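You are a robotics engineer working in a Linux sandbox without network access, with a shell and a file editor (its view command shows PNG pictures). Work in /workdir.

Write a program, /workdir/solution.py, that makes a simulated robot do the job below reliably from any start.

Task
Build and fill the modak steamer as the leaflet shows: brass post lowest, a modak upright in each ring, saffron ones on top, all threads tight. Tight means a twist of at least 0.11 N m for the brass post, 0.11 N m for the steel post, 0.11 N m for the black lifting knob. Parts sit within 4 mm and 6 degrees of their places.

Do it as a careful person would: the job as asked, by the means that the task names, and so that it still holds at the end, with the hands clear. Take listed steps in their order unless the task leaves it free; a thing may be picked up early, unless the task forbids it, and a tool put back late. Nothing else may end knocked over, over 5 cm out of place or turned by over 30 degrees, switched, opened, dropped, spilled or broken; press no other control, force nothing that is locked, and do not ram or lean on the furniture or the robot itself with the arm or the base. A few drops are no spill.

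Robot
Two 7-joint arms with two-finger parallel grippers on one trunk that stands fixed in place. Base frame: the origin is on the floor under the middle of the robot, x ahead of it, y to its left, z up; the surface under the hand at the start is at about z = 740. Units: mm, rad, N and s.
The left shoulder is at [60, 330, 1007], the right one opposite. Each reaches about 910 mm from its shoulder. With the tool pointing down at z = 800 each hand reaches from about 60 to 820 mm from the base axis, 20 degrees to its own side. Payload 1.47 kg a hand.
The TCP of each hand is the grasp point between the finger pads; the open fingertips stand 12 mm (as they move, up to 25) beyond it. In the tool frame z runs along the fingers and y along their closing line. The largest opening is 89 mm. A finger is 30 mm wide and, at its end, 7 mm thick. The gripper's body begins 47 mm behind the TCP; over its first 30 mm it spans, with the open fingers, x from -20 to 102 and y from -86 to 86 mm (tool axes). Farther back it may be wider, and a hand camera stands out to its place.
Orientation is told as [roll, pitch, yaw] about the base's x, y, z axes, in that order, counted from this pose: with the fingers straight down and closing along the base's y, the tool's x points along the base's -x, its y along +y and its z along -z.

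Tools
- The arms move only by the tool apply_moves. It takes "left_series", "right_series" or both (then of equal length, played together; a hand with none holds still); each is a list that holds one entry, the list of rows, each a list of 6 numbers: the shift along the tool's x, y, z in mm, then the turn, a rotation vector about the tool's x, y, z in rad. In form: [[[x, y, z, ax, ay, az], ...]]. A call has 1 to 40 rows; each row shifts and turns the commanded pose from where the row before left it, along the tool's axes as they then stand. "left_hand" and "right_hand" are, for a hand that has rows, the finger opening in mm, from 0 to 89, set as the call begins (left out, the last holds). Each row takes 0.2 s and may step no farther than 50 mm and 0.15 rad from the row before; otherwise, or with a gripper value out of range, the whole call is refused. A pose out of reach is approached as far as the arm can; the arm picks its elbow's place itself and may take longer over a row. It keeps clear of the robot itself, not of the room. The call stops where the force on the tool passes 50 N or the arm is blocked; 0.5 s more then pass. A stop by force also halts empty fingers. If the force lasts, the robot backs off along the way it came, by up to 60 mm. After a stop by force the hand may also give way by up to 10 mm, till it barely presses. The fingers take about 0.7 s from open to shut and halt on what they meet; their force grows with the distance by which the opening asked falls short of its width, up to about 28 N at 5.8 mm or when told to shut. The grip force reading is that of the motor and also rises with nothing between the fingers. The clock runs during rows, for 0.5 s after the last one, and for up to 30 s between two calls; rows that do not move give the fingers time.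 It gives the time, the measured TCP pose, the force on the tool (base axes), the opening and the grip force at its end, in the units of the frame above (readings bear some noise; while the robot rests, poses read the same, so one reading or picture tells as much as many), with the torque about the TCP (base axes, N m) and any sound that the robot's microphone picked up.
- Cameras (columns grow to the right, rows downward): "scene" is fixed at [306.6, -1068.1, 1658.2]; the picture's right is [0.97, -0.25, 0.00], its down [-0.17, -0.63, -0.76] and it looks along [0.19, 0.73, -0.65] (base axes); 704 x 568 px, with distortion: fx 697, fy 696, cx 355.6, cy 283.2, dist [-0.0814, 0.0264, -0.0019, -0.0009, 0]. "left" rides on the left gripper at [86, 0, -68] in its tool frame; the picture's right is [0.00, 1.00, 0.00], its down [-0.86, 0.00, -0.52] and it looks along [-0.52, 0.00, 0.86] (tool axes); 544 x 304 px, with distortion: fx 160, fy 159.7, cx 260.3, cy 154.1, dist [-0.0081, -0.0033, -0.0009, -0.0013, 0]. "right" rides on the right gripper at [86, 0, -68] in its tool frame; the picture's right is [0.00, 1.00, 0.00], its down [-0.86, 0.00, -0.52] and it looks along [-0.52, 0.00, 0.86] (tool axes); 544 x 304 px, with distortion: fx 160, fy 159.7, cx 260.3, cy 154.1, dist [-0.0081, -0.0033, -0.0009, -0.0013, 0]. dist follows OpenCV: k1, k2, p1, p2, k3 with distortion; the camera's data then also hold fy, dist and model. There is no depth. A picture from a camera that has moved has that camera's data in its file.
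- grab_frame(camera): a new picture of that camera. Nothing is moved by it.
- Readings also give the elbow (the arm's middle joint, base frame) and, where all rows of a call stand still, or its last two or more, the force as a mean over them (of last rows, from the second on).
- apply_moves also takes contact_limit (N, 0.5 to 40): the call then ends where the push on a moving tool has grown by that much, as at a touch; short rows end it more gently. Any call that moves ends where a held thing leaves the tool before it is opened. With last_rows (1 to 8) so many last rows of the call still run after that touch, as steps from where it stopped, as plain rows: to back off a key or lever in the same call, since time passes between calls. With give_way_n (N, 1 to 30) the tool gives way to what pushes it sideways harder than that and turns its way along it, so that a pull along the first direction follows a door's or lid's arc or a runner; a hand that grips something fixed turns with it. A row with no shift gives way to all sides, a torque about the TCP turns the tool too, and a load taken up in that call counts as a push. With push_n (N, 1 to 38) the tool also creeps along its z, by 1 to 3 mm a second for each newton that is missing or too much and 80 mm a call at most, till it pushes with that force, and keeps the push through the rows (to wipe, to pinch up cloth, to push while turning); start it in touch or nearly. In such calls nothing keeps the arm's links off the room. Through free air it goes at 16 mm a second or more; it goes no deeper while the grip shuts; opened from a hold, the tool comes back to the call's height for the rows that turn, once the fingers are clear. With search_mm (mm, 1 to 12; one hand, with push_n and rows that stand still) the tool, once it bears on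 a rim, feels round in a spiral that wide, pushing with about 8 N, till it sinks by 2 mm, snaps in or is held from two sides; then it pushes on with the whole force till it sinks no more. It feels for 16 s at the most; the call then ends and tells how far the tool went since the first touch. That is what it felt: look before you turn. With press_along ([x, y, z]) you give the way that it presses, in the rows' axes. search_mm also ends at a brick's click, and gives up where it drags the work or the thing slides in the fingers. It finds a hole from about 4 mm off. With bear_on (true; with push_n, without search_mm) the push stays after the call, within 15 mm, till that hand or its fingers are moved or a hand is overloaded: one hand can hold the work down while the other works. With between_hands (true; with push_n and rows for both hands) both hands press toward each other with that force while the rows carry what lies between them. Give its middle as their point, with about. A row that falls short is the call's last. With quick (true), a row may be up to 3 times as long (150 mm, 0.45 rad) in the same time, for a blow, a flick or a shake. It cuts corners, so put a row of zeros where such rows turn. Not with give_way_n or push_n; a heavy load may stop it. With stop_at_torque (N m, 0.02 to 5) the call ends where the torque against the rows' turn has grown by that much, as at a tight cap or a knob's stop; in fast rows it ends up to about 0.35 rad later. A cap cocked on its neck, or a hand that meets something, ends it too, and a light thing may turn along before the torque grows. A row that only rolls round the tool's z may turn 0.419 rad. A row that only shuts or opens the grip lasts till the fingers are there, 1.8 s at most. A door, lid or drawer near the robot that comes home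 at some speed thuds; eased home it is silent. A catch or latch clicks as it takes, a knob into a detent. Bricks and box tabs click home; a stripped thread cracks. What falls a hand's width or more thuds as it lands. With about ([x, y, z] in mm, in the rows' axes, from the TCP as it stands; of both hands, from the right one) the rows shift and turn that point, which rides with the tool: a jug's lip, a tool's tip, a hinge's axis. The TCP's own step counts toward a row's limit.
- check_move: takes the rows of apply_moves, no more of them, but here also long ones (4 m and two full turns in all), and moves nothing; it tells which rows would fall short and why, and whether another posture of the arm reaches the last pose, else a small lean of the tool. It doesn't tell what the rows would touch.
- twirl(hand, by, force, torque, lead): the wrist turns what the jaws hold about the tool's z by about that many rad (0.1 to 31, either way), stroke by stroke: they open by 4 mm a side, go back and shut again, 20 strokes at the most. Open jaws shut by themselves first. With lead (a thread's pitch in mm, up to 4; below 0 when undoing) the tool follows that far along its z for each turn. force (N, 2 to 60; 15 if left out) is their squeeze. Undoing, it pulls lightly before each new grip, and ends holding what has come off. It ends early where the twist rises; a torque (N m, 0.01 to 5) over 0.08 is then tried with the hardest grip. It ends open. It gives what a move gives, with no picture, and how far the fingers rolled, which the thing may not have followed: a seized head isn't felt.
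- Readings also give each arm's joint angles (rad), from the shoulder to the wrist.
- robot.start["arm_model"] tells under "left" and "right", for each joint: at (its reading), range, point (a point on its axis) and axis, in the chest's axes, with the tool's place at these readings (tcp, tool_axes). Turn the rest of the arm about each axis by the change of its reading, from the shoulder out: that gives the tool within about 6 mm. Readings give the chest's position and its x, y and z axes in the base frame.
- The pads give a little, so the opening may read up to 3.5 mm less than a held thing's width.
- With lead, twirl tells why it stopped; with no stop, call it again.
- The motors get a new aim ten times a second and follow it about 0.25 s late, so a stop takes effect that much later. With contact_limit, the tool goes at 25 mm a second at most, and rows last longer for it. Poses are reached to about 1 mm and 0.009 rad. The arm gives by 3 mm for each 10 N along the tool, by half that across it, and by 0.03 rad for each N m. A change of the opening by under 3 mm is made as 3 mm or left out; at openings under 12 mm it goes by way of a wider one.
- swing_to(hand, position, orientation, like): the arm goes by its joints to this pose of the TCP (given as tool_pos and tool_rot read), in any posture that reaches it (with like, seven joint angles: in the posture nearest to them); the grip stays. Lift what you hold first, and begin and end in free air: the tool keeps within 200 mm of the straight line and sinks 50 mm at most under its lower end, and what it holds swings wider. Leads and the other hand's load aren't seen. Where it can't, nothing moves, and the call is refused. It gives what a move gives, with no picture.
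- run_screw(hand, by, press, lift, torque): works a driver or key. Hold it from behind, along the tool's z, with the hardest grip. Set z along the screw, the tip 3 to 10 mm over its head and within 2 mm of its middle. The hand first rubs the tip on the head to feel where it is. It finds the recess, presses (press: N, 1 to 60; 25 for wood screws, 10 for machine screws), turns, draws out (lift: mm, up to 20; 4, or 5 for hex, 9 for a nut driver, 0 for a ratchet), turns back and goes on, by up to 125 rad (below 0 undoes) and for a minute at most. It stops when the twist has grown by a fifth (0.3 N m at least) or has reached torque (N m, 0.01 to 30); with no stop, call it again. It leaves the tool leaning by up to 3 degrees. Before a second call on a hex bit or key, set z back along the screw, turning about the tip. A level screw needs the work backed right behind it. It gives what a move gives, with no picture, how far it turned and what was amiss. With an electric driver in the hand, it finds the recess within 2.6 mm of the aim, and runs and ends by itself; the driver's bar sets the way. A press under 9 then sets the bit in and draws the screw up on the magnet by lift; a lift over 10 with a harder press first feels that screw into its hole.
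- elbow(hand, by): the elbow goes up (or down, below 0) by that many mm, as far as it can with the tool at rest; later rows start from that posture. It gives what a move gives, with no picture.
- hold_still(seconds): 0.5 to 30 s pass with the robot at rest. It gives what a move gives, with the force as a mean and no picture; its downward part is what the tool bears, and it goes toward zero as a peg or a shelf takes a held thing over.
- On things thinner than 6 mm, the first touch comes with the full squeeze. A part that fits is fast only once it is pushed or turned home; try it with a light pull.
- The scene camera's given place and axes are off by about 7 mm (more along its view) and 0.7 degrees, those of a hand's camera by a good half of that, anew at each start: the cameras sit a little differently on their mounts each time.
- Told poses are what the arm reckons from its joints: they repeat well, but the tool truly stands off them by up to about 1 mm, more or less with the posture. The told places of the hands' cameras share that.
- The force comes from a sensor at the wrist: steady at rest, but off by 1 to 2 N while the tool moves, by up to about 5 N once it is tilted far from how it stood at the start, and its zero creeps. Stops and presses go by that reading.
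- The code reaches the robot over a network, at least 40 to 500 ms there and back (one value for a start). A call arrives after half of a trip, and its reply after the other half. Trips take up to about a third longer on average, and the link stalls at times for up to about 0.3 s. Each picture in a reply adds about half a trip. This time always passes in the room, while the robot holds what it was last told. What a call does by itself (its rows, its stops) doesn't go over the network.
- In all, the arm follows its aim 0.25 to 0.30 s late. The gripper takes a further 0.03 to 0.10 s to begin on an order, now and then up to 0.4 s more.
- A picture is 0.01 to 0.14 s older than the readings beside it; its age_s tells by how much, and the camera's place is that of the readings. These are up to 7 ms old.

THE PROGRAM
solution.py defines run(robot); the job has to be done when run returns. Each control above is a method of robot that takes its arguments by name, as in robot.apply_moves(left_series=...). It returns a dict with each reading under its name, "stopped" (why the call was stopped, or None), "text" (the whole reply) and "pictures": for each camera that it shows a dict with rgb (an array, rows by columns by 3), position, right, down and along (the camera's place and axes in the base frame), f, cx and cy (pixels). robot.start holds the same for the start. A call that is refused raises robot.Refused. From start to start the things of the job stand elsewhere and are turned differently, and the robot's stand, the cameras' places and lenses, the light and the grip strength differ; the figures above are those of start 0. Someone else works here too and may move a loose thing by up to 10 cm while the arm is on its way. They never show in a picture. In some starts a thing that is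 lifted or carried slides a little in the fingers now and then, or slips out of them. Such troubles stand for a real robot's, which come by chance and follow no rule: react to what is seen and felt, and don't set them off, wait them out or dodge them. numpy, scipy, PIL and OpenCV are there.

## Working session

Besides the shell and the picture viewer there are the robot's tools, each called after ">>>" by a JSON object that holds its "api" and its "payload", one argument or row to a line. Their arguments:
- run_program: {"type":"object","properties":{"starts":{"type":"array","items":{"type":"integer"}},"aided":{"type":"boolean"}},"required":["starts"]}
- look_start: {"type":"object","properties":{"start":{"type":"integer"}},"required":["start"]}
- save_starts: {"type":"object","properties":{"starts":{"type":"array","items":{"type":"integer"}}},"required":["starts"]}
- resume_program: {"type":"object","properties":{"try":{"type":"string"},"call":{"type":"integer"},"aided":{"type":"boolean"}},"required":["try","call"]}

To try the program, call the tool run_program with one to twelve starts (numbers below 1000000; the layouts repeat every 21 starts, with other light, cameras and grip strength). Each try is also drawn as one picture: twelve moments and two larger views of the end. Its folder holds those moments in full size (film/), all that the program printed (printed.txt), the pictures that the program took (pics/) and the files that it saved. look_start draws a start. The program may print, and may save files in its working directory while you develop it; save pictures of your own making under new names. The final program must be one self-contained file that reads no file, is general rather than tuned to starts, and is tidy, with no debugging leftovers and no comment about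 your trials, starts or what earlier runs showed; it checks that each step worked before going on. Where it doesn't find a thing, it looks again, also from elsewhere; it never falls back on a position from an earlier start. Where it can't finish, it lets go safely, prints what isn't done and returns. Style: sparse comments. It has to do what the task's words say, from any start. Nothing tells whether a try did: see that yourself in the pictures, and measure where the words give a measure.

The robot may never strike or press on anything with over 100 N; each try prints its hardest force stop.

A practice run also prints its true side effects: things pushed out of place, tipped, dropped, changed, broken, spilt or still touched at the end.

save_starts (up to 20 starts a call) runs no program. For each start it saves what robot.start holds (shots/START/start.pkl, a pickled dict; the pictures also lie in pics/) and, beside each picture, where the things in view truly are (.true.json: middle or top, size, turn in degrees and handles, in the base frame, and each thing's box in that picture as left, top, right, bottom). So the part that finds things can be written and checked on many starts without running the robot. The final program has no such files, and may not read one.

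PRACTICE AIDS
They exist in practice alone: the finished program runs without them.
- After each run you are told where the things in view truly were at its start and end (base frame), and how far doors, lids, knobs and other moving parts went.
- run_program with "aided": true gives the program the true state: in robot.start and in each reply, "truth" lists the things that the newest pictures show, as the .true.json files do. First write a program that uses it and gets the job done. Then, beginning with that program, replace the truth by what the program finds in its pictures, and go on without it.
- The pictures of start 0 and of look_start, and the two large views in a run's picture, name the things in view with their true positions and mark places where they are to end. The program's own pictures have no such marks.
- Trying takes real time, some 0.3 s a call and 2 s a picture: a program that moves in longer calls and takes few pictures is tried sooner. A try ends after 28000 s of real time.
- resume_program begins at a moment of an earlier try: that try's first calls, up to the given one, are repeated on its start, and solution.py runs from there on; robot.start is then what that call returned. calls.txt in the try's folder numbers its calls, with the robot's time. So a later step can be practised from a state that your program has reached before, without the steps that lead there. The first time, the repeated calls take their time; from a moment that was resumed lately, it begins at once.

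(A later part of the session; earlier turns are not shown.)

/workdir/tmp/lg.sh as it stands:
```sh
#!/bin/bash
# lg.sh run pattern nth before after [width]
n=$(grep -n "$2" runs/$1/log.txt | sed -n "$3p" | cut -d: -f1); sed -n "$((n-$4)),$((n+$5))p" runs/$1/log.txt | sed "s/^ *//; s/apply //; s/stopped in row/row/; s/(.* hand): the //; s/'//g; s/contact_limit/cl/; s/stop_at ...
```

>>> {"api": "run_program", "payload": {
  "starts": [52,53,54,55,56,57,58,59,60,61,62]
}}

```text
start 52: the program ran to its end; ended at 2013 s after 952 calls; force stops 0; side effects: none; picture: runs/046_start52/film.png
truly, at the start (base frame, mm): steamer base middle [620.0, 150.0, 763.0], turned -90.0 degrees; steamer plate middle [434.0, 378.0, 747.0], turned -159.0 degrees; white modak middle [795.0, -83.0, 761.0], turned 81.0 degrees; white modak middle [554.0, 11.0, 761.0], turned 122.0 degrees; white modak middle [763.0, -153.0, 761.0], turned -110.0 degrees; white modak middle [794.0, 1.0, 761.0], turned -165.0 degrees; steamer plate middle [640.0, 589.0, 747.0], turned 99.0 degrees; white modak middle [409.0, -158.0, 761.0], turned 124.0 degrees; white modak middle [609.0, -190.0, 761.0], turned -90.0 degrees; white modak middle [581.0, -68.0, 761.0], turned 24.0 degrees; white modak middle [657.0, -57.0, 761.0], turned -161.0 degrees; steamer plate middle [681.0, 375.0, 747.0], turned -58.0 degrees; saffron modak middle [465.0, 221.0, 761.0], turned 74.0 degrees; saffron modak middle [611.0, -315.0, 761.0], turned -169.0 degrees; saffron modak middle [459.0, 2.0, 761.0], turned -24.0 degrees; saffron modak middle [356.0, 60.0, 761.0], turned 54.0 degrees
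truly, at the end (base frame, mm): steamer base middle [621.0, 149.0, 763.0], turned -92.0 degrees; steamer plate middle [621.0, 150.0, 779.0], turned 178.0 degrees; white modak middle [615.0, 98.0, 857.0], turned 145.0 degrees; white modak middle [620.0, 98.0, 796.0], turned 64.0 degrees; white modak middle [628.0, 196.0, 857.0], turned -43.0 degrees; white modak middle [571.0, 155.0, 857.0], turned 171.0 degrees; steamer plate middle [621.0, 149.0, 901.0], turned -12.0 degrees; white modak middle [672.0, 147.0, 796.0], turned 177.0 degrees; white modak middle [572.0, 151.0, 796.0], turned 60.0 degrees; white modak middle [669.0, 141.0, 857.0], turned -136.0 degrees; steamer plate middle [621.0, 149.0, 840.0], turned -98.0 degrees; saffron modak middle [632.0, 198.0, 918.0], turned -48.0 degrees; saffron modak middle [571.0, 159.0, 918.0], turned 152.0 degrees; saffron modak middle [610.0, 98.0, 918.0], turned -87.0 degrees; saffron modak middle [668.0, 137.0, 918.0], turned 87.0 degrees; brass post middle [621.0, 149.0, 811.0], turned -85.0 degrees
steel post: SLIP
steel post: the steel post has moved
steel post: SLIP
smodak: found no clear way
smodak: a modak does not stand in the middle of its ring
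the steamer is built and filled
calls 952 pics 200 t 2013.1

start 53: the program ran to its end; ended at 1687 s after 820 calls; force stops 0; side effects: none; picture: runs/046_start53/film.png
truly, at the start (base frame, mm): steamer base middle [617.0, 126.0, 763.0], turned -90.0 degrees; steamer plate middle [464.0, 383.0, 747.0], turned 130.0 degrees; white modak middle [340.0, -27.0, 761.0], turned -35.0 degrees; white modak middle [403.0, 118.0, 761.0], turned -13.0 degrees; white modak middle [705.0, -171.0, 761.0], turned -178.0 degrees; white modak middle [424.0, -196.0, 761.0], turned 3.0 degrees; steamer plate middle [472.0, 624.0, 747.0], turned -170.0 degrees; white modak middle [576.0, -30.0, 761.0], turned 140.0 degrees; white modak middle [809.0, 132.0, 761.0], turned -123.0 degrees; white modak middle [493.0, 67.0, 761.0], turned -73.0 degrees; white modak middle [584.0, -119.0, 761.0], turned -12.0 degrees; steamer plate middle [699.0, 352.0, 747.0], turned 180.0 degrees; saffron modak middle [643.0, -162.0, 761.0], turned -1.0 degrees; saffron modak middle [648.0, -305.0, 761.0], turned 135.0 degrees; saffron modak middle [799.0, -9.0, 761.0], turned 47.0 degrees; saffron modak middle [667.0, -77.0, 761.0], turned -94.0 degrees
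truly, at the end (base frame, mm): steamer base middle [621.0, 123.0, 763.0], turned -95.0 degrees; steamer plate middle [621.0, 122.0, 779.0], turned 85.0 degrees; white modak middle [672.0, 122.0, 857.0], turned 17.0 degrees; white modak middle [621.0, 172.0, 857.0], turned -82.0 degrees; white modak middle [671.0, 117.0, 796.0], turned 53.0 degrees; steamer plate middle [621.0, 122.0, 840.0], turned 90.0 degrees; white modak middle [618.0, 73.0, 796.0], turned 76.0 degrees; white modak middle [573.0, 121.0, 857.0], turned -108.0 degrees; white modak middle [571.0, 126.0, 796.0], turned -56.0 degrees; white modak middle [623.0, 72.0, 857.0], turned -61.0 degrees; steamer plate middle [621.0, 122.0, 901.0], turned 85.0 degrees; saffron modak middle [626.0, 172.0, 918.0], turned -55.0 degrees; saffron modak middle [672.0, 118.0, 918.0], turned 168.0 degrees; saffron modak middle [572.0, 126.0, 918.0], turned 29.0 degrees; saffron modak middle [618.0, 70.0, 918.0], turned 26.0 degrees; brass post middle [621.0, 123.0, 811.0], turned -86.0 degrees
knob: the knob did not go over the stud
the steamer is built and filled
calls 820 pics 136 t 1687.2

start 54: the program ran to its end; ended at 1570 s after 701 calls; force stops 0; side effects: none; picture: runs/046_start54/film.png
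truly, at the start (base frame, mm): steamer base middle [612.0, 37.0, 763.0], turned -91.0 degrees; steamer plate middle [482.0, 251.0, 747.0], turned -67.0 degrees; white modak middle [451.0, -75.0, 761.0], turned -143.0 degrees; white modak middle [464.0, 88.0, 761.0], turned -32.0 degrees; white modak middle [419.0, -159.0, 761.0], turned -30.0 degrees; white modak middle [800.0, -187.0, 761.0], turned -166.0 degrees; steamer plate middle [694.0, 536.0, 747.0], turned 59.0 degrees; white modak middle [685.0, -148.0, 761.0], turned 130.0 degrees; white modak middle [578.0, -263.0, 761.0], turned 60.0 degrees; white modak middle [339.0, -251.0, 761.0], turned -164.0 degrees; white modak middle [590.0, -383.0, 761.0], turned -71.0 degrees; steamer plate middle [706.0, 281.0, 747.0], turned -63.0 degrees; saffron modak middle [508.0, -289.0, 761.0], turned -170.0 degrees; saffron modak middle [662.0, -265.0, 761.0], turned 52.0 degrees; saffron modak middle [756.0, -412.0, 761.0], turned -33.0 degrees; saffron modak middle [614.0, -157.0, 761.0], turned 179.0 degrees
truly, at the end (base frame, mm): steamer base middle [613.0, 33.0, 763.0], turned -94.0 degrees; steamer plate middle [613.0, 32.0, 779.0], turned -93.0 degrees; white modak middle [609.0, -18.0, 796.0], turned 169.0 degrees; white modak middle [616.0, 81.0, 796.0], turned -94.0 degrees; white modak middle [563.0, 35.0, 796.0], turned 20.0 degrees; white modak middle [566.0, 38.0, 857.0], turned 176.0 degrees; steamer plate middle [614.0, 33.0, 901.0], turned -11.0 degrees; white modak middle [606.0, -18.0, 857.0], turned -165.0 degrees; white modak middle [664.0, 24.0, 857.0], turned 44.0 degrees; white modak middle [661.0, 29.0, 796.0], turned -103.0 degrees; white modak middle [620.0, 80.0, 857.0], turned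 17.0 degrees; steamer plate middle [613.0, 32.0, 840.0], turned -98.0 degrees; saffron modak middle [666.0, 21.0, 918.0], turned 175.0 degrees; saffron modak middle [605.0, -17.0, 918.0], turned 124.0 degrees; saffron modak middle [566.0, 41.0, 918.0], turned -36.0 degrees; saffron modak middle [624.0, 83.0, 918.0], turned -118.0 degrees
the steamer is built and filled
calls 701 pics 129 t 1570.3

start 55: the program ran to its end; ended at 1411 s after 886 calls; force stops 0; side effects: none; picture: runs/046_start55/film.png
truly, at the start (base frame, mm): steamer base middle [590.0, 137.0, 763.0], turned -2.0 degrees; steamer plate middle [481.0, 381.0, 747.0], turned 136.0 degrees; white modak middle [731.0, -94.0, 761.0], turned 29.0 degrees; white modak middle [501.0, 6.0, 761.0], turned 108.0 degrees; white modak middle [361.0, 8.0, 761.0], turned -96.0 degrees; white modak middle [455.0, -202.0, 761.0], turned -46.0 degrees; steamer plate middle [537.0, 616.0, 747.0], turned 94.0 degrees; white modak middle [762.0, 230.0, 761.0], turned 79.0 degrees; white modak middle [399.0, -284.0, 761.0], turned 148.0 degrees; white modak middle [572.0, -163.0, 761.0], turned 7.0 degrees; white modak middle [780.0, -219.0, 761.0], turned -31.0 degrees; steamer plate middle [748.0, 399.0, 747.0], turned 107.0 degrees; saffron modak middle [434.0, 212.0, 761.0], turned 135.0 degrees; saffron modak middle [568.0, -24.0, 761.0], turned -169.0 degrees; saffron modak middle [812.0, 91.0, 761.0], turned -145.0 degrees; saffron modak middle [743.0, -8.0, 761.0], turned 91.0 degrees
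truly, at the end (base frame, mm): steamer base middle [630.0, -25.0, 763.0], turned 6.0 degrees; steamer plate middle [630.0, -26.0, 779.0], turned 100.0 degrees; white modak middle [733.0, -95.0, 761.0], turned 28.0 degrees; white modak middle [639.0, -73.0, 796.0], turned 64.0 degrees; white modak middle [584.0, -32.0, 796.0], turned -38.0 degrees; white modak middle [625.0, 24.0, 796.0], turned -73.0 degrees; steamer plate middle [530.0, 356.0, 747.0], turned 62.0 degrees; white modak middle [762.0, 230.0, 761.0], turned 79.0 degrees; white modak middle [679.0, -15.0, 796.0], turned -139.0 degrees; white modak middle [572.0, -163.0, 761.0], turned 7.0 degrees; white modak middle [780.0, -219.0, 761.0], turned -31.0 degrees; steamer plate middle [748.0, 399.0, 747.0], turned 107.0 degrees; saffron modak middle [434.0, 212.0, 761.0], turned 135.0 degrees; saffron modak middle [548.0, -87.0, 761.0], turned 115.0 degrees; saffron modak middle [812.0, 91.0, 761.0], turned -145.0 degrees; saffron modak middle [743.0, -8.0, 761.0], turned 91.0 degrees
brass post: SLIP
plate: cannot make out the top plate
plate: cannot make out the top plate
plate: cannot make out the top plate
plate: cannot make out the top plate
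plate: cannot make out the top plate
plate: SLIP
moving the smodak clear of the stack: lost sight of the smodak
moving the knob clear of the stack: lost sight of the knob
moving the smodak clear of the stack: lost sight of the smodak
moving the knob clear of the stack: lost sight of the knob
plate: SLIP
moving the smodak clear of the stack: lost sight of the smodak
moving the knob clear of the stack: lost sight of the knob
moving the smodak clear of the stack: lost sight of the smodak
moving the knob clear of the stack: lost sight of the knob
plate: cannot make out the top plate
moving the smodak clear of the stack: lost sight of the smodak
moving the knob clear of the stack: lost sight of the knob
moving the smodak clear of the stack: lost sight of the smodak
moving the knob clear of the stack: lost sight of the knob
plate: cannot make out the top plate
moving the smodak clear of the stack: lost sight of the smodak
moving the knob clear of the stack: lost sight of the knob
moving the smodak clear of the stack: lost sight of the smodak
moving the knob clear of the stack: lost sight of the knob
plate: cannot make out the top plate
not done: plate, steel post, wmodak, wmodak, wmodak, wmodak, plate, kn
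calls 886 pics 301 t 1410.9

start 56: the program ran to its end; ended at 1644 s after 731 calls; force stops 0; side effects: none; picture: runs/046_start56/film.png
truly, at the start (base frame, mm): steamer base middle [620.0, 150.0, 763.0], turned -90.0 degrees; steamer plate middle [538.0, 335.0, 747.0], turned -96.0 degrees; white modak middle [662.0, -153.0, 761.0], turned 9.0 degrees; white modak middle [792.0, 105.0, 761.0], turned 161.0 degrees; white modak middle [489.0, 168.0, 761.0], turned 13.0 degrees; white modak middle [538.0, -6.0, 761.0], turned -111.0 degrees; steamer plate middle [608.0, 540.0, 747.0], turned -72.0 degrees; white modak middle [820.0, -3.0, 761.0], turned 89.0 degrees; white modak middle [716.0, -245.0, 761.0], turned 26.0 degrees; white modak middle [404.0, 117.0, 761.0], turned -129.0 degrees; white modak middle [496.0, -143.0, 761.0], turned 50.0 degrees; steamer plate middle [782.0, 400.0, 747.0], turned -56.0 degrees; saffron modak middle [466.0, -53.0, 761.0], turned 39.0 degrees; saffron modak middle [732.0, -129.0, 761.0], turned -101.0 degrees; saffron modak middle [647.0, -241.0, 761.0], turned 173.0 degrees; saffron modak middle [337.0, -112.0, 761.0], turned -146.0 degrees
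truly, at the end (base frame, mm): steamer base middle [623.0, 150.0, 763.0], turned -94.0 degrees; steamer plate middle [624.0, 149.0, 779.0], turned 177.0 degrees; white modak middle [623.0, 102.0, 857.0], turned 81.0 degrees; white modak middle [674.0, 150.0, 857.0], turned -153.0 degrees; white modak middle [626.0, 200.0, 796.0], turned -59.0 degrees; white modak middle [621.0, 100.0, 796.0], turned -169.0 degrees; steamer plate middle [624.0, 150.0, 840.0], turned 179.0 degrees; white modak middle [574.0, 152.0, 857.0], turned 66.0 degrees; white modak middle [625.0, 202.0, 857.0], turned 119.0 degrees; white modak middle [674.0, 148.0, 796.0], turned -101.0 degrees; white modak middle [574.0, 152.0, 796.0], turned 94.0 degrees; steamer plate middle [624.0, 150.0, 901.0], turned 176.0 degrees; saffron modak middle [626.0, 199.0, 918.0], turned -13.0 degrees; saffron modak middle [576.0, 155.0, 918.0], turned -122.0 degrees; saffron modak middle [619.0, 100.0, 918.0], turned -111.0 degrees; saffron modak middle [676.0, 146.0, 918.0], turned -92.0 degrees
smodak: a modak does not stand in the middle of its ring
the steamer is built and filled
calls 731 pics 137 t 1643.8

start 57: the program ran to its end; ended at 1533 s after 708 calls; force stops 0; side effects: none; picture: runs/046_start57/film.png
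truly, at the start (base frame, mm): steamer base middle [620.0, 150.0, 763.0], turned -90.0 degrees; steamer plate middle [504.0, 368.0, 747.0], turned -76.0 degrees; white modak middle [657.0, -179.0, 761.0], turned -6.0 degrees; white modak middle [404.0, 136.0, 761.0], turned -137.0 degrees; white modak middle [469.0, 45.0, 761.0], turned 57.0 degrees; white modak middle [472.0, -280.0, 761.0], turned 153.0 degrees; steamer plate middle [539.0, 640.0, 747.0], turned -57.0 degrees; white modak middle [454.0, -35.0, 761.0], turned 75.0 degrees; white modak middle [774.0, -208.0, 761.0], turned 153.0 degrees; white modak middle [630.0, 27.0, 761.0], turned 79.0 degrees; white modak middle [697.0, -42.0, 761.0], turned -37.0 degrees; steamer plate middle [795.0, 396.0, 747.0], turned -88.0 degrees; saffron modak middle [548.0, -51.0, 761.0], turned 104.0 degrees; saffron modak middle [496.0, -129.0, 761.0], turned -58.0 degrees; saffron modak middle [557.0, 26.0, 761.0], turned 81.0 degrees; saffron modak middle [563.0, -250.0, 761.0], turned 84.0 degrees
truly, at the end (base frame, mm): steamer base middle [619.0, 148.0, 763.0], turned -93.0 degrees; steamer plate middle [618.0, 148.0, 779.0], turned -94.0 degrees; white modak middle [620.0, 197.0, 857.0], turned -57.0 degrees; white modak middle [669.0, 146.0, 796.0], turned -110.0 degrees; white modak middle [568.0, 151.0, 796.0], turned 88.0 degrees; steamer plate middle [618.0, 148.0, 840.0], turned 177.0 degrees; white modak middle [668.0, 144.0, 857.0], turned 116.0 degrees; white modak middle [569.0, 149.0, 857.0], turned 140.0 degrees; white modak middle [614.0, 97.0, 796.0], turned 54.0 degrees; white modak middle [616.0, 97.0, 857.0], turned 25.0 degrees; steamer plate middle [618.0, 148.0, 901.0], turned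 180.0 degrees; saffron modak middle [567.0, 147.0, 918.0], turned 141.0 degrees; saffron modak middle [668.0, 147.0, 918.0], turned -6.0 degrees; saffron modak middle [617.0, 98.0, 918.0], turned 65.0 degrees; saffron modak middle [617.0, 198.0, 918.0], turned 43.0 degrees; brass post middle [619.0, 148.0, 811.0], turned -174.0 degrees
smodak: a modak does not stand in the middle of its ring
the steamer is built and filled
calls 708 pics 132 t 1533.3

start 58: the program ran to its end; ended at 2221 s after 917 calls; force stops 0; side effects: none; picture: runs/046_start58/film.png
truly, at the start (base frame, mm): steamer base middle [588.0, 80.0, 763.0], turned 110.0 degrees; steamer plate middle [505.0, 311.0, 747.0], turned -53.0 degrees; white modak middle [372.0, -47.0, 761.0], turned 108.0 degrees; white modak middle [749.0, 142.0, 761.0], turned -93.0 degrees; white modak middle [573.0, -189.0, 761.0], turned -155.0 degrees; white modak middle [750.0, 23.0, 761.0], turned -134.0 degrees; steamer plate middle [639.0, 578.0, 747.0], turned -15.0 degrees; white modak middle [800.0, -57.0, 761.0], turned -78.0 degrees; white modak middle [718.0, -330.0, 761.0], turned 157.0 degrees; white modak middle [484.0, -99.0, 761.0], turned 13.0 degrees; white modak middle [736.0, -152.0, 761.0], turned -118.0 degrees; steamer plate middle [745.0, 359.0, 747.0], turned -15.0 degrees; saffron modak middle [390.0, 111.0, 761.0], turned 48.0 degrees; saffron modak middle [460.0, -207.0, 761.0], turned -153.0 degrees; saffron modak middle [352.0, -203.0, 761.0], turned -42.0 degrees; saffron modak middle [650.0, -161.0, 761.0], turned -162.0 degrees
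truly, at the end (base frame, mm): steamer base middle [589.0, 79.0, 763.0], turned 109.0 degrees; steamer plate middle [589.0, 78.0, 779.0], turned -92.0 degrees; white modak middle [642.0, 75.0, 796.0], turned 157.0 degrees; white modak middle [638.0, 83.0, 857.0], turned -72.0 degrees; white modak middle [587.0, 30.0, 796.0], turned -81.0 degrees; white modak middle [591.0, 29.0, 857.0], turned -11.0 degrees; steamer plate middle [589.0, 78.0, 840.0], turned -86.0 degrees; white modak middle [539.0, 74.0, 857.0], turned -85.0 degrees; white modak middle [539.0, 79.0, 796.0], turned 155.0 degrees; white modak middle [584.0, 129.0, 857.0], turned -49.0 degrees; steamer plate middle [589.0, 78.0, 901.0], turned -88.0 degrees; saffron modak middle [590.0, 26.0, 918.0], turned -8.0 degrees; saffron modak middle [590.0, 127.0, 918.0], turned 171.0 degrees; saffron modak middle [641.0, 77.0, 918.0], turned 19.0 degrees; saffron modak middle [540.0, 76.0, 918.0], turned -176.0 degrees; brass post middle [589.0, 79.0, 811.0], turned 15.0 degrees
wmodak: a modak does not stand in the middle of its ring
plate: the plate rests on the stud
wmodak: a modak does not stand in the middle of its ring
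wmodak: a modak does not stand in the middle of its ring
smodak: SLIP
the steamer is built and filled
calls 917 pics 172 t 2220.4

start 59: the program ran to its end; ended at 1714 s after 764 calls; force stops 0; side effects: none; picture: runs/046_start59/film.png
truly, at the start (base frame, mm): steamer base middle [680.0, 34.0, 763.0], turned -87.0 degrees; steamer plate middle [458.0, 168.0, 747.0], turned -141.0 degrees; white modak middle [646.0, -186.0, 761.0], turned 158.0 degrees; white modak middle [820.0, -116.0, 761.0], turned 91.0 degrees; white modak middle [518.0, -163.0, 761.0], turned -172.0 degrees; white modak middle [729.0, -99.0, 761.0], turned -12.0 degrees; steamer plate middle [581.0, 401.0, 747.0], turned -117.0 degrees; white modak middle [444.0, -34.0, 761.0], turned -87.0 degrees; white modak middle [571.0, -241.0, 761.0], turned 19.0 degrees; white modak middle [427.0, -143.0, 761.0], turned -15.0 degrees; white modak middle [388.0, -216.0, 761.0], turned -127.0 degrees; steamer plate middle [816.0, 298.0, 747.0], turned -90.0 degrees; saffron modak middle [548.0, -54.0, 761.0], turned -142.0 degrees; saffron modak middle [593.0, -313.0, 761.0], turned -29.0 degrees; saffron modak middle [783.0, -267.0, 761.0], turned 88.0 degrees; saffron modak middle [693.0, -440.0, 761.0], turned -107.0 degrees
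truly, at the end (base frame, mm): steamer base middle [681.0, 32.0, 763.0], turned -87.0 degrees; steamer plate middle [682.0, 32.0, 779.0], turned -91.0 degrees; white modak middle [678.0, 83.0, 857.0], turned 114.0 degrees; white modak middle [633.0, 28.0, 857.0], turned 91.0 degrees; white modak middle [733.0, 37.0, 857.0], turned -119.0 degrees; white modak middle [683.0, -18.0, 796.0], turned 77.0 degrees; steamer plate middle [682.0, 32.0, 840.0], turned -84.0 degrees; white modak middle [634.0, 33.0, 796.0], turned -45.0 degrees; white modak middle [690.0, -17.0, 857.0], turned 105.0 degrees; white modak middle [683.0, 83.0, 796.0], turned -53.0 degrees; white modak middle [734.0, 31.0, 796.0], turned -69.0 degrees; steamer plate middle [681.0, 33.0, 901.0], turned -86.0 degrees; saffron modak middle [686.0, -18.0, 918.0], turned -40.0 degrees; saffron modak middle [731.0, 35.0, 918.0], turned -77.0 degrees; saffron modak middle [634.0, 31.0, 918.0], turned 86.0 degrees; saffron modak middle [678.0, 82.0, 918.0], turned -82.0 degrees
smodak: found no clear way
the steamer is built and filled
calls 764 pics 138 t 1713.5

start 60: the program ran to its end; ended at 1461 s after 711 calls; force stops 0; side effects: none; picture: runs/046_start60/film.png
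truly, at the start (base frame, mm): steamer base middle [614.0, 25.0, 763.0], turned -83.0 degrees; steamer plate middle [541.0, 252.0, 747.0], turned -114.0 degrees; white modak middle [678.0, -294.0, 761.0], turned -108.0 degrees; white modak middle [537.0, -290.0, 761.0], turned 8.0 degrees; white modak middle [607.0, -321.0, 761.0], turned -162.0 degrees; white modak middle [805.0, -184.0, 761.0], turned 1.0 degrees; steamer plate middle [635.0, 551.0, 747.0], turned 60.0 degrees; white modak middle [384.0, -85.0, 761.0], turned 21.0 degrees; white modak middle [872.0, -348.0, 761.0], turned -179.0 degrees; white modak middle [764.0, -301.0, 761.0], turned 91.0 degrees; white modak middle [773.0, -54.0, 761.0], turned -80.0 degrees; steamer plate middle [798.0, 303.0, 747.0], turned -71.0 degrees; saffron modak middle [478.0, -37.0, 761.0], turned 11.0 degrees; saffron modak middle [472.0, -191.0, 761.0], turned -64.0 degrees; saffron modak middle [611.0, -163.0, 761.0], turned -12.0 degrees; saffron modak middle [693.0, -205.0, 761.0], turned 104.0 degrees
truly, at the end (base frame, mm): steamer base middle [621.0, 26.0, 763.0], turned -89.0 degrees; steamer plate middle [622.0, 26.0, 779.0], turned 174.0 degrees; white modak middle [571.0, 32.0, 796.0], turned -118.0 degrees; white modak middle [617.0, -26.0, 796.0], turned -80.0 degrees; white modak middle [615.0, -26.0, 857.0], turned 70.0 degrees; steamer plate middle [622.0, 25.0, 840.0], turned -9.0 degrees; white modak middle [672.0, 21.0, 796.0], turned -22.0 degrees; white modak middle [573.0, 33.0, 857.0], turned 173.0 degrees; white modak middle [631.0, 73.0, 857.0], turned 170.0 degrees; white modak middle [671.0, 18.0, 857.0], turned -100.0 degrees; steamer plate middle [622.0, 26.0, 901.0], turned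 -107.0 degrees; saffron modak middle [637.0, 73.0, 918.0], turned -74.0 degrees; saffron modak middle [670.0, 10.0, 918.0], turned -37.0 degrees; saffron modak middle [608.0, -24.0, 918.0], turned 44.0 degrees; saffron modak middle [574.0, 40.0, 918.0], turned 76.0 degrees; brass post middle [621.0, 26.0, 811.0], turned 137.0 degrees
smodak: found no clear way
the steamer is built and filled
calls 711 pics 133 t 1460.5

start 61: the program ran to its end; ended at 1476 s after 682 calls; force stops 0; side effects: none; picture: runs/046_start61/film.png
truly, at the start (base frame, mm): steamer base middle [602.0, 44.0, 763.0], turned -88.0 degrees; steamer plate middle [451.0, 255.0, 747.0], turned 14.0 degrees; white modak middle [825.0, -215.0, 761.0], turned 110.0 degrees; white modak middle [767.0, -300.0, 761.0], turned 142.0 degrees; white modak middle [542.0, -123.0, 761.0], turned 85.0 degrees; white modak middle [682.0, -394.0, 761.0], turned 12.0 degrees; steamer plate middle [656.0, 531.0, 747.0], turned 151.0 degrees; white modak middle [747.0, -59.0, 761.0], turned 24.0 degrees; white modak middle [583.0, -220.0, 761.0], turned -105.0 degrees; white modak middle [682.0, -211.0, 761.0], turned 169.0 degrees; white modak middle [597.0, -350.0, 761.0], turned 179.0 degrees; steamer plate middle [774.0, 264.0, 747.0], turned -83.0 degrees; saffron modak middle [468.0, -117.0, 761.0], turned -86.0 degrees; saffron modak middle [504.0, -383.0, 761.0], turned -172.0 degrees; saffron modak middle [475.0, -245.0, 761.0], turned -2.0 degrees; saffron modak middle [750.0, -158.0, 761.0], turned 168.0 degrees
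truly, at the end (base frame, mm): steamer base middle [603.0, 43.0, 763.0], turned -92.0 degrees; steamer plate middle [603.0, 43.0, 779.0], turned -4.0 degrees; white modak middle [553.0, 49.0, 857.0], turned 95.0 degrees; white modak middle [597.0, -8.0, 857.0], turned -139.0 degrees; white modak middle [653.0, 41.0, 796.0], turned 124.0 degrees; white modak middle [553.0, 47.0, 796.0], turned 14.0 degrees; steamer plate middle [602.0, 43.0, 840.0], turned 82.0 degrees; white modak middle [652.0, 36.0, 857.0], turned -5.0 degrees; white modak middle [610.0, 91.0, 857.0], turned -119.0 degrees; white modak middle [600.0, -7.0, 796.0], turned -103.0 degrees; steamer plate middle [603.0, 43.0, 901.0], turned 168.0 degrees; saffron modak middle [593.0, -6.0, 918.0], turned -35.0 degrees; saffron modak middle [614.0, 91.0, 918.0], turned -87.0 degrees; saffron modak middle [652.0, 33.0, 918.0], turned 40.0 degrees; saffron modak middle [554.0, 53.0, 918.0], turned 152.0 degrees; brass post middle [603.0, 43.0, 811.0], turned 30.0 degrees
the steamer is built and filled
calls 682 pics 129 t 1475.5

start 62: the program ran to its end; ended at 1588 s after 752 calls; force stops 0; side effects: none; picture: runs/046_start62/film.png
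truly, at the start (base frame, mm): steamer base middle [620.0, -50.0, 763.0], turned -90.0 degrees; steamer plate middle [486.0, 165.0, 747.0], turned -118.0 degrees; white modak middle [488.0, -86.0, 761.0], turned 151.0 degrees; white modak middle [458.0, -238.0, 761.0], turned -32.0 degrees; white modak middle [727.0, -506.0, 761.0], turned 6.0 degrees; white modak middle [699.0, -226.0, 761.0], turned -60.0 degrees; steamer plate middle [634.0, 403.0, 747.0], turned 174.0 degrees; white modak middle [553.0, -176.0, 761.0], turned -13.0 degrees; white modak middle [679.0, -362.0, 761.0], turned 102.0 degrees; white modak middle [393.0, -467.0, 761.0], turned -71.0 degrees; white modak middle [758.0, 5.0, 761.0], turned 89.0 degrees; steamer plate middle [814.0, 183.0, 747.0], turned -19.0 degrees; saffron modak middle [545.0, -535.0, 761.0], turned -74.0 degrees; saffron modak middle [572.0, -312.0, 761.0], turned 155.0 degrees; saffron modak middle [511.0, -412.0, 761.0], turned 39.0 degrees; saffron modak middle [497.0, -309.0, 761.0], turned -118.0 degrees
truly, at the end (base frame, mm): steamer base middle [619.0, -45.0, 763.0], turned -90.0 degrees; steamer plate middle [618.0, -45.0, 779.0], turned -92.0 degrees; white modak middle [569.0, -42.0, 796.0], turned -47.0 degrees; white modak middle [571.0, -53.0, 857.0], turned 29.0 degrees; white modak middle [626.0, -94.0, 857.0], turned 29.0 degrees; steamer plate middle [619.0, -46.0, 840.0], turned -171.0 degrees; white modak middle [616.0, -94.0, 796.0], turned 48.0 degrees; white modak middle [611.0, 5.0, 857.0], turned -157.0 degrees; white modak middle [670.0, -45.0, 796.0], turned -51.0 degrees; white modak middle [668.0, -37.0, 857.0], turned 58.0 degrees; steamer plate middle [618.0, -46.0, 901.0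], turned -70.0 degrees; saffron modak middle [574.0, -61.0, 918.0], turned -31.0 degrees; saffron modak middle [602.0, 1.0, 918.0], turned -97.0 degrees; saffron modak middle [635.0, -91.0, 918.0], turned 158.0 degrees; saffron modak middle [667.0, -27.0, 918.0], turned -100.0 degrees; brass post middle [619.0, -45.0, 811.0], turned 111.0 degrees
wmodak: a modak does not stand in the middle of its ring
the steamer is built and filled
calls 752 pics 145 t 1587.8
```

```bash
cd /workdir; grep -n "top T\|> add_\|!!\|< inspect base\|> seat" runs/046_start55/log.txt | sed 's/  */ /g' | awk '{k=$0; sub(/^[0-9]*: */,"",k); if (k!=p) print; p=k}' | cut -c1-90 | head -40; tmp/lg.sh 046_start55 "!! cannot make out the top" 1 40 22 130
```

```text
52: > add_plate
58: < inspect base@591.8,136.1 h0
85: < inspect base@591.1,136.1 h0
92: > seat left T[645.06 189.18 802.1 ][ 2.3 -0.1 134.4] . 7
109: > add_rod brass post
180: !! stopped in row 9 (left hand): the held thing left the tool; the commanded pose is 
229: > add_rod brass post
290: top T[591.73 134.96 772. ][ 0. 0. 90.]
292: > seat left T[591.73 134.96 826.5 ][ 0. 0. 160.] . 3.3
360: > add_modak white modak
387: top T[594. 133.51 772. ][ 0. 0. 84.7]
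402: top T[594.85 133.28 772. ][ 0. 0. 84.7]
406: > add_modak white modak
432: top T[594.34 133.42 772. ][ 0. 0. 84.7]
447: top T[595.04 133.3 772. ][ 0. 0. 84.7]
453: > add_modak white modak
479: top T[593.94 133.5 772. ][ 0. 0. 84.7]
494: top T[594.9 133.32 772. ][ 0. 0. 84.7]
502: > add_modak white modak
528: top T[593.8 133.25 772. ][ 0. 0. 84.7]
543: top T[594.75 133.15 772. ][ 0. 0. 84.8]
553: > add_plate
589: !! cannot make out the top plate
604: > add_plate
641: !! cannot make out the top plate
656: > add_plate
693: !! cannot make out the top plate
708: > add_plate
745: !! cannot make out the top plate
760: > add_plate
797: !! cannot make out the top plate
812: > add_plate
838: !! stopped in row 15 (left hand): the held thing left the tool; the commanded pose is
892: > add_plate
987: !! lost sight of the saffron modak
1021: !! lost sight of the knob
1115: !! lost sight of the saffron modak
1149: !! lost sight of the knob
1171: !! stopped in row 2 (left hand): the held thing left the tool; the commanded pose is
1225: > add_plate
< ring_offset [0.5 0.5]
> ring_offset left 1 . 2.8
< ring_offset [-1. 0.25]
< check_rings True
> add_plate
> look_ahead 2
> fetch plate .
> inspect left plate@539.5,615.8 h0
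#310 l 12 [521.1, 548.9, 855.8] F [-0.3, 0.6, -1.2] w 88.3 0.0 t588 
#311 pic 79
holes (40, T[538.65 616.28 740. ][ 0. 0. 94.6])
< inspect plate@538.6,616.3 h95
> plan plate@538.6,616.3 h95 .
< plan plan(left tilt 0 w3 -> None)
> pick left hold(plate@538.6,616.3 h95 w3)
#312 l 4 {h: 20.2} [521.1, 548.6, 855.9] F [-0.2, 0.6, -1.2] w 20.5 0.0 t591 
#313 l 7 [479.0, 666.3, 796.2] F [-0.8, 0.5, 0.1] w 20.5 0.0 t593 
#314 pic 80
holes (38, T[539.4 615.51 740. ][ 0. 0. 94.5])
#315 l 6 {cl: 3} [479.5, 665.2, 770.6] F [-0.3, 0.6, -0.5] w 20.5 0.0 t595 
#316 l 4 {h: 0.0} [479.2, 665.3, 770.7] F [-0.4, 0.7, 0.1] w 3.1 25.5 t597 
#317 l 2 [479.9, 665.6, 797.2] F [-0.6, 0.5, -2.1] w 3.1 25.3 t598 
< fetch left
> plate_in_hand left
#318 pic 81
holes (39, T[538.46 616.88 764.65][ 1.3 -1. 94.4])
< plate_in_hand T[538.46 616.88 764.65][ 1.3 -1. 94.4]
> find_stack left
#319 l 28 [530.2, 103.0, 846.5] F [0.4, 0.2, -0.8] w 3.1 25.5 t604 
#320 pic 82
holes None
holes None
#321 l 6 [530.7, 102.7, 945.9] F [0.2, 0.6, -2.6] w 3.7 26.4 t607 
#322 pic 83
holes None
holes None
#323 l 5 [530.6, 104.3, 875.9] F [-0.1, 0.9, -2.4] w 3.7 24.8 t608 
#324 pic 84
holes None
holes None
!! cannot make out the top plate
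!! cannot make out the top plate
> recover
#325 l 5 [531.1, 104.1, 925.9] F [0.2, 0.6, -2.7] w 3.7 26.1 t610 
> put_back left
> put_on_table left plate@538.6,616.3 h95
#326 l 17 [521.0, 549.1, 868.1] F [-0.4, 0.6, -2.2] w 3.7 25.7 t614 
#327 pic 85
> set_down left .
#328 l 7 [478.6, 665.0, 797.1] F [-0.2, 0.5, -2.4] w 3.7 25.6 t617 
#329 l 3 {cl: 3} [479.1, 665.6, 783.6] F [-0.3, 1.0, -1.5] w 3.7 26.1 t618 
#330 l 17 {cl: 2.5} [479.6, 665.6, 773.9] F [-0.3, 0.4, -0.5] w 3.1 25.5 t621 STOP row 12 force on the tool changed by as much as 
> let_go left T[479.21 665.33 796.39][ 1.4 -0. -130.1]
#331 l 4 {h: 20.2} [479.6, 665.6, 773.8] F [-0.4, 1.0, -0.2] w 20.1 0.1 t622 
#332 l 2 [478.8, 665.6, 796.4] F [-0.8, 0.6, -0.3] w 20.1 0.1 t624 
> add_plate
> look_ahead 2
> fetch plate .
> inspect left plate@538.6,616.3 h95
#333 l 4 {h: 89.0} [479.0, 665.6, 796.3] F [-0.7, 0.5, -0.2] w 88.7 0.0 t626 
#334 l 6 [479.3, 580.8, 857.3] F [0.0, 0.6, -0.8] w 88.7 0.1 t628 
#335 pic 86
holes (40, T[539. 616.11 740. ][ 0. 0. 94.3])
```

View /workdir/runs/046_start55/film.png

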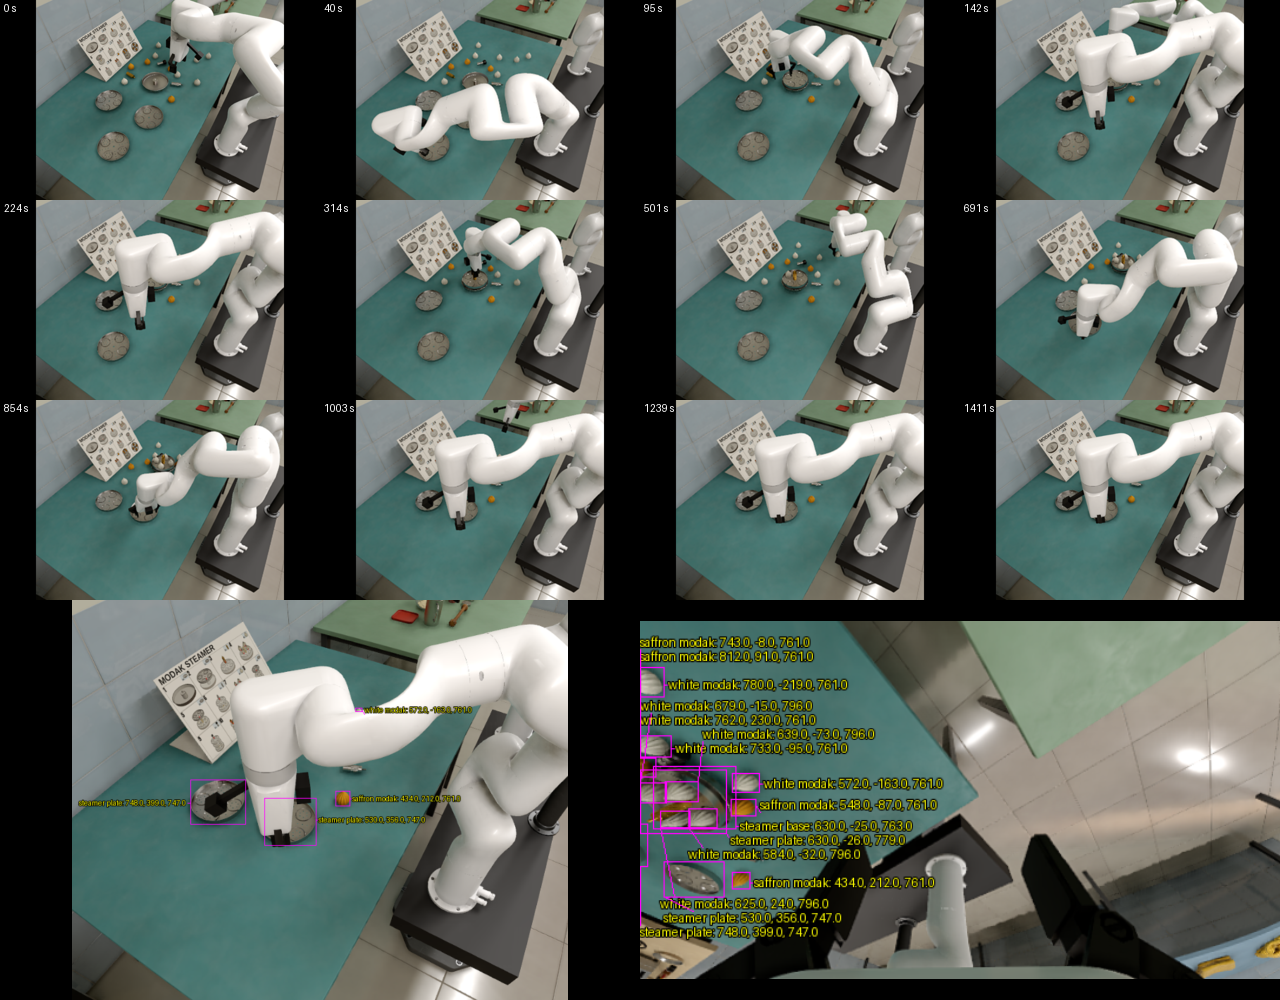

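```bash
cd /workdir; wc -l src/*.py; ls runs | tail -15; cat tmp/lg.sh; cat tmp/pv.py; cat build.sh; cat dev/log.py
```

```text
  112 src/a_geometry.py
  124 src/b_vision.py
  344 src/b_world.py
  101 src/b_xholds.py
  317 src/c_arm.py
  340 src/d_scene.py
   89 src/d_screw.py
  473 src/e_job.py
 1900 total
043_start47
044_start47
045_start46
045_start48
046_start52
046_start53
046_start54
046_start55
046_start56
046_start57
046_start58
046_start59
046_start60
046_start61
046_start62
#!/bin/bash
# lg.sh run pattern nth before after [width]
n=$(grep -n "$2" runs/$1/log.txt | sed -n "$3p" | cut -d: -f1); sed -n "$((n-$4)),$((n+$5))p" runs/$1/log.txt | sed "s/^ *//; s/apply //; s/stopped in row/row/; s/(.* hand): the //; s/'//g; s/contact_limit/cl/; s/stop_at_torque/tq/; s/  */ /g; s/ Tz [-0-9.]*//; s/left_hand\|right_hand/h/" | cut -c1-${6:-125}
exec(open('/workdir/tmp/off.py').read())
# pv.py run pic pic ... (1-based as in the log) ; run can repeat
ims=[];run=None
for a in sys.argv[1:]:
    if 'start' in a: run='/workdir/runs/'+a; fs=[f for f in sorted(glob.glob(run+'/pics/*.png'),key=lambda f:int(os.path.basename(f).split('_')[0])) if '/000_' not in f]
    else:
        im=cv2.imread(fs[int(a)-1]); cv2.putText(im,run.split('/')[-1]+' '+a,(4,296),0,.5,(0,0,255)); ims.append(im)
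c=min(3,len(ims)) if len(ims)!=4 else 2
while len(ims)%c: ims.append(ims[0]*0)
cv2.imwrite('/workdir/tmp/o.png',np.vstack([np.hstack(ims[i:i+c]) for i in range(0,len(ims),c)]))
#!/bin/bash
cd /workdir && cat src/*.py "$@" > solution.py && python3 -m py_compile solution.py


def _instrument():
    import pickle, functools, traceback, re, time
    global run, fit_outline, find_plate, find_stray
    np.set_printoptions(precision=2, suppress=True, linewidth=220)
    import builtins
    def brief(*a, **k):
        if k or len(a) > 1: return builtins.print(*a, **k)
        s = re.sub(r'stopped in row \d+ \(.* hand\): the held thing.*', 'SLIP', str(a[0])).replace('white ', 'w').replace('saffron ', 's').replace(' on plate ', '/')
        builtins.print(s[-700:] if 'line ' in s else s[:70])
    globals()['print'] = brief
    out = open('log.txt', 'w'); st = dict(n=0, pics=0, depth=0, ctx=[], shots=[], t=0)
    def say(*a): print(' ' * st['depth'], *a, file=out, flush=True, sep=' ')
    globals()['say'] = say; globals()['ST'] = st
    def short(x):
        if isinstance(x, Thing): return '%s@%.1f,%.1f h%.0f%s' % (x.kind, x.at[0], x.at[1], x.heading, ' lying' * int(x.lying))
        if isinstance(x, Arm): return x.side
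        if isinstance(x, Hold): return 'hold(%s w%.0f)' % (short(x.thing), x.width)
        if isinstance(x, Plan): return 'plan(%s tilt %.0f w%.0f -> %s)' % (x.arm.side, math.degrees(math.acos(min(1, -(x.hold.thing.frame @ x.hold.grip)[2, 2]))), x.hold.width, short(x.relay))
        if isinstance(x, np.ndarray) and x.shape == (4, 4): return 'T%s%s' % (x[:3, 3], Rotation.from_matrix(x[:3, :3] @ (DOWN if x[2, 2] < 0 else np.eye(3))).as_euler('xyz', degrees=True).round(1))
        if isinstance(x, (str, int, float, bool, type(None), np.floating, np.bool_)): return str(x)
        if isinstance(x, tuple): return '(' + ' '.join(map(short, x)) + ')'
        if isinstance(x, np.ndarray) and x.size < 4: return str(x)
        return '.'
    globals()['short'] = short
    class Proxy:
        def __init__(s, r): s.r = r; s.start = r.start; s.Refused = r.Refused
        def __getattr__(s, name):
            def call(**k):
                st['n'] += 1
                r = getattr(s.r, name)(**k)
                h = k.get('hand') or k.get('camera') or ('left' if 'left_series' in k else 'right')
                if name == 'grab_frame': st['pics'] += 1; say('#%d pic %d' % (st['n'], st['pics'])); return r
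                o = {a: (round(b, 2) if isinstance(b, float) else b) for a, b in k.items() if 'series' not in a and a not in ('press_along', 'like', 'position', 'orientation')}
                extra = [l for l in r['text'].split('\n') if 'sound' in l or 'heard' in l]
                say('#%d' % st['n'], name[:5], h[0], len(k.get(h + '_series', [[]])[0]), o or '', r[h + '_tool_pos'], 'F', r[h + '_force'], 'Tz', r[h + '_torque'][2], 'w', r[h + '_grip_width'], r[h + '_grasp_force'], 't%.0f' % r['t'], ('STOP ' + r['stopped'][:110]) if r['stopped'] else '', *extra)
                st['t'] = r['t']
                return r
            return call
    def wrap(cls, name):
        f = getattr(cls, name)
        @functools.wraps(f)
        def g(self, *a, **k):
            say('>', name, *map(short, a)); st['depth'] += 1; st['ctx'].append(name)
            try: r = f(self, *a, **k)
            except Trouble as e: say('!!', e); raise
            finally: st['depth'] -= 1; st['ctx'].pop()
            if r is not None: say('<', name, short(r))
            if name == 'find_stack': say('  top', short(self.top))
            return r
        setattr(cls, name, g)
    for n in 'clear_plate survey calibrate find_fallen check_rings ring_offset obstacle move_aside look_ahead plan_aside put_back inspect find_stack plan pick centre let_go set_down put_on_table fetch seat plate_in_hand add_plate add_rod screw add_modak recover check_modak check_height tighten'.split():
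        if hasattr(Job, n): wrap(Job, n)
    wrap(Arm, 'park'); wrap(Screwing, 'run'); wrap(Screwing, 'tighten')
    fo, fp, pic = fit_outline, find_plate, Arm.picture
    def fit_outline(p, t, h):
        r = fo(p, t, h); say('fit', short(r[0]), '%.3f' % r[1]); return r
    def find_plate(*a, **k):
        r = fp(*a, **k); say('holes', r and (len(r[1]), short(r[0]))); return r
    fs = find_stray
    def find_stray(*a):
        r = fs(*a); say('stray', short(r[0]), '%.2f' % r[1]); return r
    def picture(self):
        p = pic(self); j = st.get('job')
        st['shots'].append(dict(call=st['n'], ctx=list(st['ctx']), side=self.side, tool=p.tool, opening=p.opening, load=p.load, mount=self.mount, top=j and j.top, above=j and (j.rod, list(j.filled), list(j.built)), things=j and [(t.kind, t.at, t.heading, t.lying, t.level, t.prop) for t in j.things]))
        return p
    Arm.picture = picture
    init = Job.__init__
    def init2(self, robot): init(self, robot); st['job'] = self
    Job.__init__ = init2
    real = run
    def run(robot):
        try: real(Proxy(robot))
        except Exception: traceback.print_exc(file=out); print(traceback.format_exc()[-700:])
        finally:
            np.savez_compressed('scenery.npz', s=st['job'].scenery)
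            pickle.dump(st['shots'], open('shots.pkl', 'wb')); out.close()
            print('calls', st['n'], 'pics', st['pics'], 't', st['t'])


_instrument()
```

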